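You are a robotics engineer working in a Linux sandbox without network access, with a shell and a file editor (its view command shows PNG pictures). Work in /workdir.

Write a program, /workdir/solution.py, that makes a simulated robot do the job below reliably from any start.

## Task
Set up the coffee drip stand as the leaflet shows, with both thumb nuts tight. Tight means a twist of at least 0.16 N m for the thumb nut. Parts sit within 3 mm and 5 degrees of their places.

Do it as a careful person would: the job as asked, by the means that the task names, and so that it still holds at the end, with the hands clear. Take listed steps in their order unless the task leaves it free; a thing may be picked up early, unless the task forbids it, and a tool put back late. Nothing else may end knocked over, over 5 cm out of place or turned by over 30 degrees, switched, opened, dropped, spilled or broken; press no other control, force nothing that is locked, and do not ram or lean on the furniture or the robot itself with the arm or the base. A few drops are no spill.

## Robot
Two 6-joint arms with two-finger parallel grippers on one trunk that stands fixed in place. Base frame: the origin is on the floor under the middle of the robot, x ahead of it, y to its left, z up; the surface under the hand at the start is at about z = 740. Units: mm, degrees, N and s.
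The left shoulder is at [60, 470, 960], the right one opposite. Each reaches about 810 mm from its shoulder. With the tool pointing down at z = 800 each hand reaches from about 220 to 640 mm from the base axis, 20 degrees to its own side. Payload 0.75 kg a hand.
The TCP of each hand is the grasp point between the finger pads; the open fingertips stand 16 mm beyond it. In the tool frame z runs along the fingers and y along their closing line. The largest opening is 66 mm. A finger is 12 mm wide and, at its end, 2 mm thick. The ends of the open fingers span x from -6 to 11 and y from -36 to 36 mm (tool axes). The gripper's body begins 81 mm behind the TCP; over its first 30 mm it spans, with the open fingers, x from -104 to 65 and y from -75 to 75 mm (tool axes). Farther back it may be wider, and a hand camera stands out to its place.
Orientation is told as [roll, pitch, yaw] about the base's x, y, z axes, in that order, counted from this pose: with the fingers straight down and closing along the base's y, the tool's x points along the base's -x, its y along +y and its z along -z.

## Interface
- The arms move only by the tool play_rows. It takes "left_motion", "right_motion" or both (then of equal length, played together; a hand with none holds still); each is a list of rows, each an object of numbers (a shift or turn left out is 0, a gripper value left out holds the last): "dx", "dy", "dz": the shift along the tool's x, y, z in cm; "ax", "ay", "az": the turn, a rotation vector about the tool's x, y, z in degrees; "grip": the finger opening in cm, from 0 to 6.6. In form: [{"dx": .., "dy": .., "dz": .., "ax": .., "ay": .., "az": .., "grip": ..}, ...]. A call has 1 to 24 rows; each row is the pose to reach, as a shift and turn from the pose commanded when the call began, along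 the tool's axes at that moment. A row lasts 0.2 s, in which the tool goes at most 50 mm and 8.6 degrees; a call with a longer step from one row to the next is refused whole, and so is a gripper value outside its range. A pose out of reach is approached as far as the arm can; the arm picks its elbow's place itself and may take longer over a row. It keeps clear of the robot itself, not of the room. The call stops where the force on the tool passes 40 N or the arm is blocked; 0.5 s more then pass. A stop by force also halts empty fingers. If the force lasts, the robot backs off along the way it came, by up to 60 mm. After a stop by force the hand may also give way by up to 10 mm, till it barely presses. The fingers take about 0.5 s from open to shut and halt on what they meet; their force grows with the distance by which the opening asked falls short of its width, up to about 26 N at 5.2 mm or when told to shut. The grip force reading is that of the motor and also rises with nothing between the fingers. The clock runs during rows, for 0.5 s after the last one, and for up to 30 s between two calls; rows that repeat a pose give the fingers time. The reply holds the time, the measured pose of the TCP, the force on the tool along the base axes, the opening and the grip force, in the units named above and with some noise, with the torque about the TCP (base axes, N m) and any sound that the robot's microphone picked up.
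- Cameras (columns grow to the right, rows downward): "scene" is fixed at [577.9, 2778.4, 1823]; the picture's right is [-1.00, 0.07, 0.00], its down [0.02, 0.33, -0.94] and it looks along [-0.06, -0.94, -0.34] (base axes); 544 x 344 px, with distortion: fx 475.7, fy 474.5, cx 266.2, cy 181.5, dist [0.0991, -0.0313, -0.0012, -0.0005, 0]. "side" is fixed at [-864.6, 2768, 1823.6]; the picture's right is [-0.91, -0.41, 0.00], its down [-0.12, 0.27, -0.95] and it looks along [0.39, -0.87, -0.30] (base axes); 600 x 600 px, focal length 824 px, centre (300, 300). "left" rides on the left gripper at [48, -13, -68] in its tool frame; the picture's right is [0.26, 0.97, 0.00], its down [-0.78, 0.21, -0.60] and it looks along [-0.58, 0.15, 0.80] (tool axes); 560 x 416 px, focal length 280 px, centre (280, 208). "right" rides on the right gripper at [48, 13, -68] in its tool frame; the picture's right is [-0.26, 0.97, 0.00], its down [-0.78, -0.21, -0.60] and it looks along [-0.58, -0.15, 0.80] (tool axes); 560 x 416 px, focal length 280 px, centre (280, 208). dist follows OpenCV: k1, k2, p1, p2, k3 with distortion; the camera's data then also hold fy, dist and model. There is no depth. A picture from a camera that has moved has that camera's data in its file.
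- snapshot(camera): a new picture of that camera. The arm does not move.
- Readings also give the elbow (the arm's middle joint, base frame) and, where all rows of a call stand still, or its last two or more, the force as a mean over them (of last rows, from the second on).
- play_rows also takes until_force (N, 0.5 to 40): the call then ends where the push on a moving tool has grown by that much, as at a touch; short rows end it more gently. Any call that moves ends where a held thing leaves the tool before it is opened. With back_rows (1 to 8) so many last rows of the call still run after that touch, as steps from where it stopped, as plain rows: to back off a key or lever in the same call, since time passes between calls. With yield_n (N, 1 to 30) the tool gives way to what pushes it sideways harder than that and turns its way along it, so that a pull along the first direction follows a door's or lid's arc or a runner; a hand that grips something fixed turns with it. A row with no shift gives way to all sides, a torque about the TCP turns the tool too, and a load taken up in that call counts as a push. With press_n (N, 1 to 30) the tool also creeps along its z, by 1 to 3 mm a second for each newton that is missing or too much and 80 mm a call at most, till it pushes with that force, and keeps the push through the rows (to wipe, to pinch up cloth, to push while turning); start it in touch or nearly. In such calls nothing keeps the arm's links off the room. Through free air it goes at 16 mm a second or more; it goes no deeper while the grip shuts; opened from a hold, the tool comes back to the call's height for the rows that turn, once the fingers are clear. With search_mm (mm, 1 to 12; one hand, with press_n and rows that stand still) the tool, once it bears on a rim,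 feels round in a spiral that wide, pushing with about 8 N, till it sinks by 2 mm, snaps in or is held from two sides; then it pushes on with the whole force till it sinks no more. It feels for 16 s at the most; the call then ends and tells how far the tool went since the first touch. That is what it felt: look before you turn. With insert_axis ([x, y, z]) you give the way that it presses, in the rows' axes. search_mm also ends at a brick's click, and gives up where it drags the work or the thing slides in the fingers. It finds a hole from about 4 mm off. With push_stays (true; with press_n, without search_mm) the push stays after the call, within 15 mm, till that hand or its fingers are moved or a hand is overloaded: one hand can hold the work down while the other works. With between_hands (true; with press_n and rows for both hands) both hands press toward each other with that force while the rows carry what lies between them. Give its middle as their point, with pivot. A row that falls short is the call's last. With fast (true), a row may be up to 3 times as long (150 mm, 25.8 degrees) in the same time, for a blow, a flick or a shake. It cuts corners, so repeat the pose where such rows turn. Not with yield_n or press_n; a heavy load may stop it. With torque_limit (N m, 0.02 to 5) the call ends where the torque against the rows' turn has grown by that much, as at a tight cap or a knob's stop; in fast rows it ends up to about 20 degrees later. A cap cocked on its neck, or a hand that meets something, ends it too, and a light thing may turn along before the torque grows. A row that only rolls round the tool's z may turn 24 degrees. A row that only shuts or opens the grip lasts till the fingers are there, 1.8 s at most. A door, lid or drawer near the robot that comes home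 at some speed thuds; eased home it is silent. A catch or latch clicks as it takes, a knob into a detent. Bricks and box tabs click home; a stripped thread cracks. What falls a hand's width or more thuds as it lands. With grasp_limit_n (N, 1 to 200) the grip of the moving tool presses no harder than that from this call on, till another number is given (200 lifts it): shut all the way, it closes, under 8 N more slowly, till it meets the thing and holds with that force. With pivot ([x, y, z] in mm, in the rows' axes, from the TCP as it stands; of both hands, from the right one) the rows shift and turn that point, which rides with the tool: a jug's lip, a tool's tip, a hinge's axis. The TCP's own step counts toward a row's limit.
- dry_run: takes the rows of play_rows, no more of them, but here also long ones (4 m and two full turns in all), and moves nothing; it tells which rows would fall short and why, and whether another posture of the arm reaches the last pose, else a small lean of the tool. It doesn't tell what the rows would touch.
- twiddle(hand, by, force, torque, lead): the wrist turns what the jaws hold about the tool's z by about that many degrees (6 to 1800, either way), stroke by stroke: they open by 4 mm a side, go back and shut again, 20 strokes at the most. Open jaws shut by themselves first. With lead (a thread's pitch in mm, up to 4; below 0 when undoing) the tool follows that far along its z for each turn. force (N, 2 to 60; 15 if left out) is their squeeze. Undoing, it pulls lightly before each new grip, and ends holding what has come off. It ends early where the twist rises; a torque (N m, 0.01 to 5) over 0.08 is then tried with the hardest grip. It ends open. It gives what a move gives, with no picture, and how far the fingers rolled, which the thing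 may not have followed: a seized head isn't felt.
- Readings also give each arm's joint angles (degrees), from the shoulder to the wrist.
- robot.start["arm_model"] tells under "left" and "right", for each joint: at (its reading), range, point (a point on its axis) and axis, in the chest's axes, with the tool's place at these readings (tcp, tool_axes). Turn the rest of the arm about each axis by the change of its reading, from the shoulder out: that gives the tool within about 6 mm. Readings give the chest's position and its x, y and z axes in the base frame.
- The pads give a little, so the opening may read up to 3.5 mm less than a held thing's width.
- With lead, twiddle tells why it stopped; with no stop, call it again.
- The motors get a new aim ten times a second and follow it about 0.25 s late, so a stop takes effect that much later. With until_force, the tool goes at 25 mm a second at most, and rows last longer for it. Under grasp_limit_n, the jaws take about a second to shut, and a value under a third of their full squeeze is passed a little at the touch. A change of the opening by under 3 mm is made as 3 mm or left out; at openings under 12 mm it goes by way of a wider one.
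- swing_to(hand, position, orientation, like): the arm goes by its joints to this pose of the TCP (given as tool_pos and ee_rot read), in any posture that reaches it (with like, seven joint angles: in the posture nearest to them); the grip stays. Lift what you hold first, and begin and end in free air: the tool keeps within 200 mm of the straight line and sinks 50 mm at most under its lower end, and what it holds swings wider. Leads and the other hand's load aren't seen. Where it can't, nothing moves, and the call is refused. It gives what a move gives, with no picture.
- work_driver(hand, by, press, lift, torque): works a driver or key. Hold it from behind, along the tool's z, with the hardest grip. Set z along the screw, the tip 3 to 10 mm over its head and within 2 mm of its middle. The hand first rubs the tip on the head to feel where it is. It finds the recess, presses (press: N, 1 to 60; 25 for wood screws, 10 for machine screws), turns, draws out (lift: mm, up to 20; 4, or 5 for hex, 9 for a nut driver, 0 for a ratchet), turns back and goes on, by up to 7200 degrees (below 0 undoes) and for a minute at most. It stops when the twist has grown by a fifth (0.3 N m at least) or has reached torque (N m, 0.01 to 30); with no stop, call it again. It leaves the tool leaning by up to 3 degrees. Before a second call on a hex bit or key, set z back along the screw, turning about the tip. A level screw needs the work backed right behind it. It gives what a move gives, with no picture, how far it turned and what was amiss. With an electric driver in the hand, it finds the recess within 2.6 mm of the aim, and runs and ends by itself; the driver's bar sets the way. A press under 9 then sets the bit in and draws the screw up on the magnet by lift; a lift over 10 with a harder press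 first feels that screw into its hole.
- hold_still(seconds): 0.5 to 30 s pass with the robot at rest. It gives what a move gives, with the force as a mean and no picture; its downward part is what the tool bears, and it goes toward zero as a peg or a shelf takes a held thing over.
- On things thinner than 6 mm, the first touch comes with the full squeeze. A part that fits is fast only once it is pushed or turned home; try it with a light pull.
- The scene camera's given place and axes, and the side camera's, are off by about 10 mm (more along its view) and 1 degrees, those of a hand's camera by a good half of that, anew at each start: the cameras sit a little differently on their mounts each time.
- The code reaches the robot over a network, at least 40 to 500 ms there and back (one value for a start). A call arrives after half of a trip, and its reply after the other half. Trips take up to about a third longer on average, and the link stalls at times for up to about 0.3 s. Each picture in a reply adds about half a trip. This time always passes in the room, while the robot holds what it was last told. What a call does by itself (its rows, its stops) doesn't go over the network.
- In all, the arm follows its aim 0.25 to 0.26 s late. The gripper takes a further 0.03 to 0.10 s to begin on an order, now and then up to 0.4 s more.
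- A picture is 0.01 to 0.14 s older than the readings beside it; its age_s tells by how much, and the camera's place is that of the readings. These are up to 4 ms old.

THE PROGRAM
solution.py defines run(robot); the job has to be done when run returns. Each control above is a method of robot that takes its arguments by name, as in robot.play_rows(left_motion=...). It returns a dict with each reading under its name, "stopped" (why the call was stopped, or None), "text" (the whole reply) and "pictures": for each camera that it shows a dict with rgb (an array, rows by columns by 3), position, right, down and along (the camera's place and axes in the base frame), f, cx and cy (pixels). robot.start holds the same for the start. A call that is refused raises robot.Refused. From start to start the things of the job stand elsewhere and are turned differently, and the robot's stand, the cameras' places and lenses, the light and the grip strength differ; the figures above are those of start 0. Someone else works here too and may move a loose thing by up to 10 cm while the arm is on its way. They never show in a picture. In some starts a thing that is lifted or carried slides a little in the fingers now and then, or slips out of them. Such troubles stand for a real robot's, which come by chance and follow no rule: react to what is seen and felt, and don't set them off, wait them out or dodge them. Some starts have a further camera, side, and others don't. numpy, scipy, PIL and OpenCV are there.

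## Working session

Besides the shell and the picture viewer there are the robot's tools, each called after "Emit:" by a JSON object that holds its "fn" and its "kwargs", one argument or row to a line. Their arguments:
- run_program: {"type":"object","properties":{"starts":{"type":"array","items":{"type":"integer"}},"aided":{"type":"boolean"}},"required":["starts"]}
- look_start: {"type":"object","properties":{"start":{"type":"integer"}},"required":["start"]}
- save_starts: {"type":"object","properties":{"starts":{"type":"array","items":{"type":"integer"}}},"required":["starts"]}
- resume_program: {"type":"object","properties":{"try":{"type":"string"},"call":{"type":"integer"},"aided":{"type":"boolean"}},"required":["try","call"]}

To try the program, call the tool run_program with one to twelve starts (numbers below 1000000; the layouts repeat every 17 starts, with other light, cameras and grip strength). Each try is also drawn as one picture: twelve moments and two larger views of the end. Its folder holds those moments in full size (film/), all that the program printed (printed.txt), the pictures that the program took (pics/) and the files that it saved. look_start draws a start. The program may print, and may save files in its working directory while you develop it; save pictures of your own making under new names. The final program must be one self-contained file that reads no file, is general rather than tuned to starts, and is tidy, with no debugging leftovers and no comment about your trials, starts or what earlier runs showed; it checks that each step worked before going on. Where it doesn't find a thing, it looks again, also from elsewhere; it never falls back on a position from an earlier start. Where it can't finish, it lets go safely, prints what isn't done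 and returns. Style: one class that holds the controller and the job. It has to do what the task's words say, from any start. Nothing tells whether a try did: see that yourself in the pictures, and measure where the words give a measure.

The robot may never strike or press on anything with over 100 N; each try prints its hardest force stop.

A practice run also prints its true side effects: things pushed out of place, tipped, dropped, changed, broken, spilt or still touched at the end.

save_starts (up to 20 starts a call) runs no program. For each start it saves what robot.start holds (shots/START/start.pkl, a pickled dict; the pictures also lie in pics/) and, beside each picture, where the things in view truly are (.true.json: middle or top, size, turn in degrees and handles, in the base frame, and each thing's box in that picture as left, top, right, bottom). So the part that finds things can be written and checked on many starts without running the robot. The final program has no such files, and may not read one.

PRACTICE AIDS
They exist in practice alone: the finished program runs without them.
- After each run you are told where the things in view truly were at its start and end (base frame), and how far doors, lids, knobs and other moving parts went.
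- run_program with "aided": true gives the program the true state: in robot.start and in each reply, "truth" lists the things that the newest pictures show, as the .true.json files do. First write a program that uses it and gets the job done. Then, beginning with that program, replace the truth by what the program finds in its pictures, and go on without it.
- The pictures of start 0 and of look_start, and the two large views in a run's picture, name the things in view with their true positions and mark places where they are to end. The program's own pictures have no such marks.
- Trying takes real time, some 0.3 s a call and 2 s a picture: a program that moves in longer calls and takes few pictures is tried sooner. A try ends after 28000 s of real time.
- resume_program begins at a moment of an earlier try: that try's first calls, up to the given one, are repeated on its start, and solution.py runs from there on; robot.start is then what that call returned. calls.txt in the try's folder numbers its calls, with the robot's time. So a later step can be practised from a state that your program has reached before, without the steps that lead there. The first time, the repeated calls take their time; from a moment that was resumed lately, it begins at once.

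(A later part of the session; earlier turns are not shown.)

Emit:
{"fn": "run_program", "kwargs": {
  "starts": [102,103,104,106,107,108,111,112,113,114,117,118],
  "aided": true
}}

```text
start 102: the program ran to its end; ended at 2421 s after 1081 calls; force stops 0; side effects: none; picture: runs/023_start102/film.png
truly, at the start (base frame, mm): drip pan middle [574.0, 412.0, 757.0], turned 91.0 degrees; drip grid middle [538.0, -275.0, 766.0], turned -90.0 degrees; stand bridge middle [326.0, 74.0, 762.0], turned -96.0 degrees; coffee brush middle [320.0, -360.0, 787.0], turned -90.0 degrees; coffee beaker middle [422.0, 230.0, 785.0], turned -90.0 degrees; filter cup middle [418.0, -177.0, 777.0], turned 87.0 degrees; press disc middle [417.0, -398.0, 767.0], turned -103.0 degrees; filter lid middle [320.0, -220.0, 761.0], turned 55.0 degrees; stand post middle [380.0, 415.0, 825.0], turned -90.0 degrees; coffee beaker middle [536.0, 224.0, 785.0], turned 86.0 degrees; filter cup middle [430.0, -283.0, 777.0], turned -90.0 degrees; press disc middle [293.0, -428.0, 764.0], turned -179.0 degrees; filter lid middle [316.0, 340.0, 761.0], turned -166.0 degrees; stand post middle [445.0, 415.0, 825.0], turned -90.0 degrees; thumb nut middle [309.0, 427.0, 755.0], turned -130.0 degrees; thumb nut middle [436.0, 374.0, 755.0], turned 176.0 degrees
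truly, at the end (base frame, mm): drip pan middle [461.0, 15.0, 775.0], turned 90.0 degrees; drip grid middle [461.0, 15.0, 788.0], turned -90.0 degrees; stand bridge middle [459.0, 16.0, 902.0], turned -90.0 degrees; coffee brush middle [459.0, 15.0, 917.0], turned -135.0 degrees; coffee beaker middle [460.0, 67.0, 821.0], turned 2.0 degrees; filter cup middle [460.0, 68.0, 921.0], turned -27.0 degrees; press disc middle [460.0, 69.0, 930.0], turned -104.0 degrees; filter lid middle [460.0, -37.0, 957.0], turned -19.0 degrees; stand post middle [460.0, -114.0, 843.0], turned -92.0 degrees; coffee beaker middle [461.0, -37.0, 821.0], turned -6.0 degrees; filter cup middle [460.0, -37.0, 921.0], turned 6.0 degrees; filter lid middle [460.0, 68.0, 957.0], turned -3.0 degrees; stand post middle [460.0, 145.0, 843.0], turned -92.0 degrees; thumb nut middle [460.0, 145.0, 915.0], turned -157.0 degrees; thumb nut middle [460.0, -114.0, 915.0], turned -65.0 degrees
1081 calls 2420s drops ['pan', 'beaker', 'post', 'bridge', 'cup', 'disc']; 6

start 103: the program ran to its end; ended at 2043 s after 996 calls; force stops 0; side effects: none; picture: runs/023_start103/film.png
truly, at the start (base frame, mm): drip pan middle [673.0, 364.0, 757.0], turned 160.0 degrees; drip grid middle [638.0, -275.0, 766.0], turned -90.0 degrees; stand bridge middle [392.0, 31.0, 762.0], turned -90.0 degrees; coffee brush middle [420.0, -360.0, 787.0], turned -90.0 degrees; coffee beaker middle [508.0, 239.0, 785.0], turned -70.0 degrees; filter cup middle [530.0, -195.0, 777.0], turned -90.0 degrees; press disc middle [436.0, -206.0, 767.0], turned 85.0 degrees; filter lid middle [440.0, -275.0, 761.0], turned -90.0 degrees; stand post middle [480.0, 415.0, 825.0], turned -90.0 degrees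; coffee beaker middle [510.0, 348.0, 785.0], turned 25.0 degrees; filter cup middle [530.0, -283.0, 777.0], turned -90.0 degrees; press disc middle [486.0, -408.0, 767.0], turned 161.0 degrees; filter lid middle [372.0, 434.0, 759.0], turned -128.0 degrees; stand post middle [545.0, 415.0, 825.0], turned -90.0 degrees; thumb nut middle [652.0, 167.0, 755.0], turned -151.0 degrees; thumb nut middle [361.0, 256.0, 749.0], turned 120.0 degrees
truly, at the end (base frame, mm): drip pan middle [560.0, 14.0, 775.0], turned 90.0 degrees; drip grid middle [560.0, 15.0, 788.0], turned -90.0 degrees; stand bridge middle [560.0, 16.0, 902.0], turned -90.0 degrees; coffee brush middle [560.0, 15.0, 917.0], turned 43.0 degrees; coffee beaker middle [560.0, -37.0, 821.0], turned -128.0 degrees; filter cup middle [559.0, -37.0, 921.0], turned -135.0 degrees; press disc middle [560.0, 68.0, 930.0], turned -63.0 degrees; filter lid middle [559.0, -37.0, 957.0], turned -30.0 degrees; stand post middle [560.0, 145.0, 843.0], turned -3.0 degrees; coffee beaker middle [560.0, 67.0, 821.0], turned -94.0 degrees; filter cup middle [559.0, 68.0, 921.0], turned -150.0 degrees; press disc middle [558.0, -37.0, 930.0], turned 147.0 degrees; filter lid middle [559.0, 68.0, 957.0], turned 65.0 degrees; stand post middle [560.0, -115.0, 843.0], turned -3.0 degrees; thumb nut middle [560.0, -115.0, 915.0], turned -12.0 degrees; thumb nut middle [560.0, 145.0, 915.0], turned -165.0 degrees
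996 calls 2043s drops []; 2

start 104: the program ran to its end; ended at 2058 s after 1044 calls; force stops 0; side effects: none; picture: runs/023_start104/film.png
truly, at the start (base frame, mm): drip pan middle [632.0, 255.0, 757.0], turned -90.0 degrees; drip grid middle [638.0, -325.0, 766.0], turned -90.0 degrees; stand bridge middle [418.0, -35.0, 762.0], turned -90.0 degrees; coffee brush middle [420.0, -410.0, 787.0], turned -90.0 degrees; coffee beaker middle [514.0, 199.0, 785.0], turned -100.0 degrees; filter cup middle [607.0, -484.0, 773.0], turned -171.0 degrees; press disc middle [534.0, -249.0, 767.0], turned 13.0 degrees; filter lid middle [482.0, -441.0, 761.0], turned -74.0 degrees; stand post middle [480.0, 365.0, 825.0], turned -90.0 degrees; coffee beaker middle [382.0, 343.0, 785.0], turned 87.0 degrees; filter cup middle [482.0, -349.0, 777.0], turned 154.0 degrees; press disc middle [363.0, -316.0, 766.0], turned -91.0 degrees; filter lid middle [376.0, 248.0, 761.0], turned -81.0 degrees; stand post middle [545.0, 365.0, 825.0], turned -90.0 degrees; thumb nut middle [419.0, 158.0, 755.0], turned -135.0 degrees; thumb nut middle [360.0, 163.0, 749.0], turned 126.0 degrees
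truly, at the end (base frame, mm): drip pan middle [561.0, -34.0, 775.0], turned -90.0 degrees; drip grid middle [561.0, -34.0, 788.0], turned -90.0 degrees; stand bridge middle [561.0, -35.0, 902.0], turned -90.0 degrees; coffee brush middle [561.0, -36.0, 917.0], turned -90.0 degrees; coffee beaker middle [560.0, -87.0, 821.0], turned 169.0 degrees; filter cup middle [562.0, 17.0, 921.0], turned -39.0 degrees; press disc middle [561.0, 16.0, 930.0], turned -33.0 degrees; filter lid middle [561.0, -88.0, 957.0], turned -118.0 degrees; stand post middle [560.0, 95.0, 843.0], turned -3.0 degrees; coffee beaker middle [562.0, 17.0, 821.0], turned -4.0 degrees; filter cup middle [561.0, -88.0, 921.0], turned 106.0 degrees; press disc middle [561.0, -87.0, 930.0], turned -176.0 degrees; filter lid middle [561.0, 17.0, 957.0], turned -157.0 degrees; stand post middle [560.0, -165.0, 843.0], turned 179.0 degrees; thumb nut middle [560.0, -165.0, 915.0], turned -11.0 degrees; thumb nut middle [560.0, 95.0, 915.0], turned -27.0 degrees
1044 calls 2058s drops []; 2

start 106: the program ran to its end; ended at 2270 s after 1200 calls; force stops 0; side effects: none; picture: runs/023_start106/film.png
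truly, at the start (base frame, mm): drip pan middle [582.0, 205.0, 757.0], turned -90.0 degrees; drip grid middle [588.0, -375.0, 766.0], turned -90.0 degrees; stand bridge middle [368.0, -85.0, 762.0], turned -90.0 degrees; coffee brush middle [370.0, -460.0, 787.0], turned -90.0 degrees; coffee beaker middle [472.0, 130.0, 785.0], turned -90.0 degrees; filter cup middle [480.0, -295.0, 777.0], turned -90.0 degrees; press disc middle [336.0, -286.0, 767.0], turned -158.0 degrees; filter lid middle [366.0, -371.0, 761.0], turned 180.0 degrees; stand post middle [430.0, 315.0, 825.0], turned -90.0 degrees; coffee beaker middle [494.0, 242.0, 785.0], turned -179.0 degrees; filter cup middle [452.0, -464.0, 777.0], turned 102.0 degrees; press disc middle [546.0, -524.0, 765.0], turned -114.0 degrees; filter lid middle [378.0, 250.0, 761.0], turned -90.0 degrees; stand post middle [495.0, 315.0, 825.0], turned -90.0 degrees; thumb nut middle [308.0, 303.0, 754.0], turned -89.0 degrees; thumb nut middle [582.0, 356.0, 749.0], turned -85.0 degrees
truly, at the end (base frame, mm): drip pan middle [511.0, -84.0, 775.0], turned -90.0 degrees; drip grid middle [511.0, -84.0, 788.0], turned -90.0 degrees; stand bridge middle [511.0, -84.0, 902.0], turned 90.0 degrees; coffee brush middle [511.0, -84.0, 917.0], turned -106.0 degrees; coffee beaker middle [512.0, -138.0, 821.0], turned 122.0 degrees; filter cup middle [510.0, -32.0, 921.0], turned -135.0 degrees; filter lid middle [510.0, -137.0, 957.0], turned 29.0 degrees; stand post middle [510.0, 45.0, 843.0], turned -3.0 degrees; coffee beaker middle [510.0, -32.0, 821.0], turned 92.0 degrees; filter cup middle [511.0, -136.0, 921.0], turned 176.0 degrees; press disc middle [509.0, -33.0, 930.0], turned 6.0 degrees; filter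 lid middle [509.0, -32.0, 957.0], turned -166.0 degrees; stand post middle [510.0, -215.0, 843.0], turned 177.0 degrees; thumb nut middle [510.0, -215.0, 915.0], turned -145.0 degrees; thumb nut middle [510.0, 45.0, 915.0], turned 162.0 degrees
1200 calls 2270s drops ['beaker', 'post', 'bridge', 'brush']; 7

start 107: the program ran to its end; ended at 2967 s after 1429 calls; force stops 0; side effects: none; picture: runs/023_start107/film.png
truly, at the start (base frame, mm): drip pan middle [652.0, 353.0, 756.0], turned -50.0 degrees; drip grid middle [645.0, -381.0, 762.0], turned -176.0 degrees; stand bridge middle [355.0, -53.0, 762.0], turned 87.0 degrees; coffee brush middle [370.0, -410.0, 787.0], turned -90.0 degrees; coffee beaker middle [556.0, 178.0, 785.0], turned -159.0 degrees; filter cup middle [584.0, -280.0, 777.0], turned 139.0 degrees; press disc middle [322.0, -251.0, 767.0], turned -77.0 degrees; filter lid middle [358.0, -340.0, 761.0], turned 59.0 degrees; stand post middle [430.0, 365.0, 825.0], turned -90.0 degrees; coffee beaker middle [343.0, 390.0, 785.0], turned 119.0 degrees; filter cup middle [480.0, -333.0, 777.0], turned -90.0 degrees; press disc middle [432.0, -454.0, 767.0], turned -126.0 degrees; filter lid middle [378.0, 300.0, 761.0], turned -90.0 degrees; stand post middle [495.0, 365.0, 825.0], turned -90.0 degrees; thumb nut middle [339.0, 174.0, 755.0], turned 33.0 degrees; thumb nut middle [311.0, 316.0, 749.0], turned 64.0 degrees
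truly, at the end (base frame, mm): drip pan middle [510.0, -34.0, 775.0], turned -90.0 degrees; drip grid middle [510.0, -34.0, 788.0], turned -89.0 degrees; stand bridge middle [510.0, -35.0, 902.0], turned 90.0 degrees; coffee brush middle [509.0, -36.0, 917.0], turned 172.0 degrees; coffee beaker middle [509.0, 18.0, 821.0], turned -111.0 degrees; filter cup middle [509.0, 16.0, 921.0], turned -40.0 degrees; press disc middle [510.0, -87.0, 930.0], turned 119.0 degrees; filter lid middle [511.0, -86.0, 957.0], turned 169.0 degrees; stand post middle [510.0, 95.0, 843.0], turned -92.0 degrees; coffee beaker middle [510.0, -85.0, 821.0], turned -126.0 degrees; filter cup middle [511.0, -87.0, 921.0], turned -163.0 degrees; press disc middle [510.0, 16.0, 930.0], turned -140.0 degrees; filter lid middle [509.0, 16.0, 957.0], turned -36.0 degrees; stand post middle [510.0, -165.0, 843.0], turned -2.0 degrees; thumb nut middle [510.0, 95.0, 915.0], turned -36.0 degrees; thumb nut middle [510.0, -165.0, 915.0], turned -58.0 degrees
1429 calls 2967s drops ['grid', 'beaker', 'post', 'bridge', 'disc', 'brush']; 9

start 108: the program ran to its end; ended at 6826 s after 4045 calls; force stops 1, the hardest at 54 N; side effects: none; picture: runs/023_start108/film.png
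truly, at the start (base frame, mm): drip pan middle [682.0, 255.0, 757.0], turned -90.0 degrees; drip grid middle [747.0, -361.0, 762.0], turned -125.0 degrees; stand bridge middle [468.0, -35.0, 762.0], turned -90.0 degrees; coffee brush middle [470.0, -410.0, 787.0], turned -90.0 degrees; coffee beaker middle [574.0, 195.0, 785.0], turned 91.0 degrees; filter cup middle [580.0, -245.0, 777.0], turned -90.0 degrees; press disc middle [451.0, -235.0, 767.0], turned -102.0 degrees; filter lid middle [490.0, -325.0, 761.0], turned -90.0 degrees; stand post middle [530.0, 365.0, 825.0], turned -90.0 degrees; coffee beaker middle [443.0, 394.0, 785.0], turned 123.0 degrees; filter cup middle [580.0, -333.0, 777.0], turned -90.0 degrees; press disc middle [463.0, -478.0, 764.0], turned -134.0 degrees; filter lid middle [456.0, 260.0, 761.0], turned -80.0 degrees; stand post middle [595.0, 365.0, 825.0], turned -90.0 degrees; thumb nut middle [501.0, 152.0, 755.0], turned -49.0 degrees; thumb nut middle [413.0, 148.0, 753.0], turned -87.0 degrees
truly, at the end (base frame, mm): drip pan middle [611.0, -34.0, 775.0], turned -90.0 degrees; drip grid middle [611.0, -34.0, 788.0], turned -90.0 degrees; stand bridge middle [611.0, -34.0, 902.0], turned -90.0 degrees; coffee brush middle [470.0, -410.0, 787.0], turned -90.0 degrees; coffee beaker middle [612.0, 16.0, 821.0], turned 136.0 degrees; filter cup middle [612.0, -85.0, 921.0], turned -132.0 degrees; press disc middle [598.0, 6.0, 969.0], turned -110.0 degrees; filter lid middle [490.0, -325.0, 761.0], turned -90.0 degrees; stand post middle [610.0, -165.0, 843.0], turned 180.0 degrees; coffee beaker middle [611.0, -87.0, 821.0], turned 4.0 degrees; filter cup middle [611.0, 19.0, 921.0], turned -178.0 degrees; press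 disc middle [613.0, -85.0, 930.0], turned -49.0 degrees; filter lid middle [456.0, 260.0, 761.0], turned -80.0 degrees; stand post middle [610.0, 95.0, 843.0], turned 0.0 degrees; thumb nut middle [610.0, -165.0, 922.0], turned -57.0 degrees; thumb nut middle [610.0, 95.0, 922.0], turned 23.0 degrees
Not done: brush. The reason: the disc is not in its seat.
4045 calls 6826s drops ['pan', 'post', 'nut', 'cup', 'disc']; FAILED brush; FAILED lid; FAILED disc; FAILED cup; FAILED nut; 79

start 111: the program ran to its end; ended at 2124 s after 1057 calls; force stops 0; side effects: none; picture: runs/023_start111/film.png
truly, at the start (base frame, mm): drip pan middle [626.0, 329.0, 757.0], turned 134.0 degrees; drip grid middle [601.0, -443.0, 762.0], turned -76.0 degrees; stand bridge middle [385.0, -21.0, 762.0], turned 85.0 degrees; coffee brush middle [370.0, -410.0, 787.0], turned -90.0 degrees; coffee beaker middle [462.0, 267.0, 785.0], turned 90.0 degrees; filter cup middle [555.0, -241.0, 777.0], turned 105.0 degrees; press disc middle [371.0, -302.0, 767.0], turned 143.0 degrees; filter lid middle [458.0, -444.0, 761.0], turned 141.0 degrees; stand post middle [430.0, 365.0, 825.0], turned -90.0 degrees; coffee beaker middle [565.0, 172.0, 785.0], turned 5.0 degrees; filter cup middle [480.0, -333.0, 777.0], turned -90.0 degrees; press disc middle [345.0, -479.0, 764.0], turned 121.0 degrees; filter lid middle [340.0, 340.0, 761.0], turned -100.0 degrees; stand post middle [495.0, 365.0, 825.0], turned -90.0 degrees; thumb nut middle [311.0, 194.0, 749.0], turned 86.0 degrees; thumb nut middle [373.0, 237.0, 755.0], turned -136.0 degrees
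truly, at the end (base frame, mm): drip pan middle [509.0, -34.0, 775.0], turned 91.0 degrees; drip grid middle [509.0, -35.0, 788.0], turned -89.0 degrees; stand bridge middle [509.0, -34.0, 902.0], turned 91.0 degrees; coffee brush middle [509.0, -34.0, 917.0], turned -91.0 degrees; coffee beaker middle [509.0, 17.0, 821.0], turned -13.0 degrees; filter cup middle [509.0, 18.0, 921.0], turned 45.0 degrees; press disc middle [508.0, 17.0, 930.0], turned -123.0 degrees; filter lid middle [510.0, -87.0, 957.0], turned -113.0 degrees; stand post middle [508.0, 95.0, 843.0], turned 89.0 degrees; coffee beaker middle [511.0, -87.0, 821.0], turned -39.0 degrees; filter cup middle [509.0, -87.0, 921.0], turned 13.0 degrees; press disc middle [509.0, -87.0, 930.0], turned -75.0 degrees; filter lid middle [509.0, 18.0, 957.0], turned -11.0 degrees; stand post middle [510.0, -164.0, 843.0], turned -1.0 degrees; thumb nut middle [510.0, -164.0, 915.0], turned 56.0 degrees; thumb nut middle [508.0, 95.0, 915.0], turned -160.0 degrees
1057 calls 2124s drops ['pan', 'post', 'bridge', 'nut', 'lid']; 5

start 112: the program ran to its end; ended at 1882 s after 990 calls; force stops 0; side effects: none; picture: runs/023_start112/film.png
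truly, at the start (base frame, mm): drip pan middle [637.0, 328.0, 757.0], turned -59.0 degrees; drip grid middle [638.0, -368.0, 766.0], turned 114.0 degrees; stand bridge middle [368.0, -35.0, 762.0], turned -90.0 degrees; coffee brush middle [370.0, -410.0, 787.0], turned -90.0 degrees; coffee beaker middle [472.0, 180.0, 785.0], turned -90.0 degrees; filter cup middle [480.0, -245.0, 777.0], turned -90.0 degrees; press disc middle [345.0, -243.0, 767.0], turned 47.0 degrees; filter lid middle [482.0, -440.0, 761.0], turned -147.0 degrees; stand post middle [430.0, 365.0, 825.0], turned -90.0 degrees; coffee beaker middle [455.0, 262.0, 785.0], turned -25.0 degrees; filter cup middle [480.0, -333.0, 777.0], turned -90.0 degrees; press disc middle [376.0, -460.0, 767.0], turned -10.0 degrees; filter lid middle [335.0, 267.0, 761.0], turned 175.0 degrees; stand post middle [495.0, 365.0, 825.0], turned -90.0 degrees; thumb nut middle [358.0, 145.0, 755.0], turned 57.0 degrees; thumb nut middle [313.0, 349.0, 751.0], turned -123.0 degrees
truly, at the end (base frame, mm): drip pan middle [510.0, -34.0, 775.0], turned -90.0 degrees; drip grid middle [511.0, -35.0, 788.0], turned 90.0 degrees; stand bridge middle [511.0, -35.0, 902.0], turned 90.0 degrees; coffee brush middle [510.0, -35.0, 917.0], turned -120.0 degrees; coffee beaker middle [511.0, -87.0, 821.0], turned 180.0 degrees; filter cup middle [512.0, 18.0, 921.0], turned -119.0 degrees; press disc middle [512.0, 18.0, 930.0], turned -13.0 degrees; filter lid middle [511.0, -86.0, 957.0], turned -38.0 degrees; stand post middle [510.0, 95.0, 843.0], turned -2.0 degrees; coffee beaker middle [511.0, 17.0, 821.0], turned -176.0 degrees; filter cup middle [512.0, -86.0, 921.0], turned -31.0 degrees; press disc middle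 [511.0, -87.0, 930.0], turned -76.0 degrees; filter lid middle [511.0, 17.0, 957.0], turned 100.0 degrees; stand post middle [510.0, -165.0, 843.0], turned 88.0 degrees; thumb nut middle [510.0, -165.0, 915.0], turned -170.0 degrees; thumb nut middle [510.0, 95.0, 915.0], turned -146.0 degrees
990 calls 1882s drops ['pan', 'beaker', 'bridge', 'lid']; 4

start 113: the program ran to its end; ended at 2119 s after 1189 calls; force stops 0; side effects: none; picture: runs/023_start113/film.png
truly, at the start (base frame, mm): drip pan middle [638.0, 197.0, 757.0], turned 72.0 degrees; drip grid middle [647.0, -491.0, 762.0], turned 176.0 degrees; stand bridge middle [368.0, -135.0, 762.0], turned -90.0 degrees; coffee brush middle [370.0, -510.0, 787.0], turned -90.0 degrees; coffee beaker middle [460.0, 164.0, 785.0], turned -17.0 degrees; filter cup middle [480.0, -345.0, 777.0], turned -90.0 degrees; filter lid middle [390.0, -425.0, 761.0], turned -90.0 degrees; stand post middle [430.0, 265.0, 825.0], turned -90.0 degrees; coffee beaker middle [328.0, 183.0, 785.0], turned -13.0 degrees; filter cup middle [573.0, -396.0, 777.0], turned 97.0 degrees; press disc middle [313.0, -344.0, 766.0], turned -100.0 degrees; filter lid middle [354.0, 275.0, 761.0], turned -62.0 degrees; stand post middle [495.0, 265.0, 825.0], turned -90.0 degrees; thumb nut middle [361.0, 112.0, 755.0], turned -133.0 degrees; thumb nut middle [605.0, -87.0, 755.0], turned 173.0 degrees; stand plinth middle [510.0, -135.0, 769.0], turned -90.0 degrees
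truly, at the end (base frame, mm): drip pan middle [510.0, -135.0, 775.0], turned 90.0 degrees; drip grid middle [511.0, -134.0, 788.0], turned -90.0 degrees; stand bridge middle [510.0, -135.0, 902.0], turned -90.0 degrees; coffee brush middle [510.0, -135.0, 917.0], turned -62.0 degrees; coffee beaker middle [512.0, -84.0, 821.0], turned -123.0 degrees; filter cup middle [511.0, -186.0, 921.0], turned 121.0 degrees; filter lid middle [511.0, -187.0, 957.0], turned -106.0 degrees; stand post middle [510.0, -264.0, 843.0], turned -3.0 degrees; coffee beaker middle [511.0, -186.0, 821.0], turned -140.0 degrees; filter cup middle [510.0, -84.0, 921.0], turned -175.0 degrees; press disc middle [510.0, -84.0, 930.0], turned -164.0 degrees; filter lid middle [511.0, -83.0, 957.0], turned -151.0 degrees; stand post middle [510.0, -4.0, 843.0], turned -92.0 degrees; thumb nut middle [510.0, -4.0, 915.0], turned 90.0 degrees; thumb nut middle [510.0, -264.0, 915.0], turned 112.0 degrees; sugar pot middle [505.0, 617.0, 766.0], turned -125.0 degrees
1189 calls 2119s drops ['pan', 'grid', 'beaker', 'disc', 'brush']; 7

start 114: the program ran to its end; ended at 2260 s after 971 calls; force stops 0; side effects: none; picture: runs/023_start114/film.png
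truly, at the start (base frame, mm): drip pan middle [689.0, 324.0, 757.0], turned 22.0 degrees; drip grid middle [675.0, -334.0, 762.0], turned -30.0 degrees; stand bridge middle [418.0, 15.0, 762.0], turned -90.0 degrees; coffee brush middle [420.0, -360.0, 787.0], turned -90.0 degrees; coffee beaker middle [522.0, 230.0, 785.0], turned -90.0 degrees; filter cup middle [556.0, -180.0, 777.0], turned 89.0 degrees; press disc middle [380.0, -172.0, 767.0], turned 1.0 degrees; filter lid middle [413.0, -257.0, 761.0], turned 135.0 degrees; stand post middle [480.0, 415.0, 825.0], turned -90.0 degrees; coffee beaker middle [522.0, 320.0, 785.0], turned -90.0 degrees; filter cup middle [635.0, -188.0, 777.0], turned 150.0 degrees; press disc middle [504.0, -377.0, 767.0], turned 175.0 degrees; filter lid middle [413.0, 226.0, 761.0], turned 12.0 degrees; stand post middle [545.0, 415.0, 825.0], turned -90.0 degrees; thumb nut middle [650.0, 95.0, 755.0], turned 74.0 degrees; thumb nut middle [363.0, 309.0, 752.0], turned 43.0 degrees
truly, at the end (base frame, mm): drip pan middle [560.0, 15.0, 775.0], turned -90.0 degrees; drip grid middle [561.0, 15.0, 788.0], turned -90.0 degrees; stand bridge middle [560.0, 16.0, 902.0], turned -90.0 degrees; coffee brush middle [559.0, 15.0, 917.0], turned 164.0 degrees; coffee beaker middle [561.0, -37.0, 821.0], turned -151.0 degrees; filter cup middle [561.0, 67.0, 921.0], turned 85.0 degrees; press disc middle [561.0, 68.0, 930.0], turned 75.0 degrees; filter lid middle [560.0, -36.0, 957.0], turned -149.0 degrees; stand post middle [560.0, 145.0, 843.0], turned -92.0 degrees; coffee beaker middle [560.0, 68.0, 821.0], turned -168.0 degrees; filter cup middle [560.0, -36.0, 921.0], turned 89.0 degrees; press disc middle [560.0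, -37.0, 930.0], turned 144.0 degrees; filter lid middle [561.0, 68.0, 957.0], turned -48.0 degrees; stand post middle [560.0, -115.0, 843.0], turned -2.0 degrees; thumb nut middle [560.0, 145.0, 915.0], turned -15.0 degrees; thumb nut middle [560.0, -115.0, 915.0], turned 62.0 degrees
971 calls 2260s drops []; 2

start 117: the program ran to its end; ended at 1810 s after 858 calls; force stops 0; side effects: none; picture: runs/023_start117/film.png
truly, at the start (base frame, mm): drip pan middle [601.0, 320.0, 757.0], turned 103.0 degrees; drip grid middle [652.0, -391.0, 762.0], turned -42.0 degrees; stand bridge middle [368.0, -35.0, 762.0], turned -90.0 degrees; coffee brush middle [370.0, -410.0, 787.0], turned -90.0 degrees; coffee beaker middle [472.0, 180.0, 785.0], turned -90.0 degrees; filter cup middle [475.0, -256.0, 777.0], turned 19.0 degrees; press disc middle [390.0, -240.0, 767.0], turned -90.0 degrees; filter lid middle [368.0, -330.0, 761.0], turned 5.0 degrees; stand post middle [430.0, 365.0, 825.0], turned -90.0 degrees; coffee beaker middle [472.0, 270.0, 785.0], turned -90.0 degrees; filter cup middle [480.0, -333.0, 777.0], turned -90.0 degrees; press disc middle [432.0, -421.0, 767.0], turned -54.0 degrees; filter lid middle [378.0, 300.0, 761.0], turned -90.0 degrees; stand post middle [495.0, 365.0, 825.0], turned -90.0 degrees; thumb nut middle [383.0, 218.0, 755.0], turned -9.0 degrees; thumb nut middle [314.0, 151.0, 753.0], turned -99.0 degrees
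truly, at the end (base frame, mm): drip pan middle [511.0, -35.0, 775.0], turned 90.0 degrees; drip grid middle [511.0, -34.0, 788.0], turned -90.0 degrees; stand bridge middle [510.0, -34.0, 902.0], turned -90.0 degrees; coffee brush middle [510.0, -34.0, 917.0], turned 75.0 degrees; coffee beaker middle [513.0, -87.0, 821.0], turned -150.0 degrees; filter cup middle [510.0, 18.0, 921.0], turned -20.0 degrees; press disc middle [510.0, 18.0, 930.0], turned -30.0 degrees; filter lid middle [511.0, -86.0, 957.0], turned 110.0 degrees; stand post middle [510.0, 95.0, 843.0], turned -3.0 degrees; coffee beaker middle [510.0, 18.0, 821.0], turned 165.0 degrees; filter cup middle [511.0, -86.0, 921.0], turned 0.0 degrees; press disc middle [511.0, -86.0, 930.0], turned 37.0 degrees; filter lid middle [510.0, 18.0, 957.0], turned 166.0 degrees; stand post middle [510.0, -165.0, 843.0], turned 88.0 degrees; thumb nut middle [510.0, 95.0, 915.0], turned 126.0 degrees; thumb nut middle [510.0, -165.0, 915.0], turned -72.0 degrees
858 calls 1810s drops []; 0

start 118: the program ran to its end; ended at 2254 s after 1168 calls; force stops 0; side effects: none; picture: runs/023_start118/film.png
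truly, at the start (base frame, mm): drip pan middle [683.0, 362.0, 757.0], turned -77.0 degrees; drip grid middle [686.0, -359.0, 762.0], turned -90.0 degrees; stand bridge middle [418.0, 15.0, 762.0], turned -90.0 degrees; coffee brush middle [420.0, -360.0, 787.0], turned -90.0 degrees; coffee beaker middle [522.0, 230.0, 785.0], turned -90.0 degrees; filter cup middle [618.0, -182.0, 777.0], turned -15.0 degrees; press disc middle [509.0, -180.0, 767.0], turned -108.0 degrees; filter lid middle [504.0, -421.0, 760.0], turned 148.0 degrees; stand post middle [480.0, 415.0, 825.0], turned -90.0 degrees; coffee beaker middle [556.0, 346.0, 785.0], turned 59.0 degrees; filter cup middle [545.0, -270.0, 777.0], turned 99.0 degrees; press disc middle [595.0, -413.0, 767.0], turned -155.0 degrees; filter lid middle [421.0, 305.0, 761.0], turned -102.0 degrees; stand post middle [545.0, 415.0, 825.0], turned -90.0 degrees; thumb nut middle [430.0, 213.0, 755.0], turned -90.0 degrees; thumb nut middle [363.0, 374.0, 751.0], turned -64.0 degrees
truly, at the end (base frame, mm): drip pan middle [562.0, 14.0, 775.0], turned -90.0 degrees; drip grid middle [561.0, 14.0, 788.0], turned -90.0 degrees; stand bridge middle [561.0, 15.0, 902.0], turned -90.0 degrees; coffee brush middle [561.0, 15.0, 917.0], turned -15.0 degrees; coffee beaker middle [560.0, -38.0, 821.0], turned -149.0 degrees; filter cup middle [561.0, -37.0, 921.0], turned -44.0 degrees; press disc middle [561.0, -37.0, 930.0], turned -138.0 degrees; filter lid middle [561.0, -37.0, 957.0], turned -108.0 degrees; stand post middle [561.0, 145.0, 843.0], turned -2.0 degrees; coffee beaker middle [561.0, 67.0, 821.0], turned -62.0 degrees; filter cup middle [562.0, 67.0, 921.0], turned 40.0 degrees; press disc middle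 [562.0, 66.0, 930.0], turned 55.0 degrees; filter lid middle [562.0, 67.0, 957.0], turned 152.0 degrees; stand post middle [561.0, -115.0, 843.0], turned -93.0 degrees; thumb nut middle [561.0, 145.0, 915.0], turned 164.0 degrees; thumb nut middle [561.0, -115.0, 915.0], turned -104.0 degrees
1168 calls 2254s drops ['grid', 'bridge', 'lid']; 7
```

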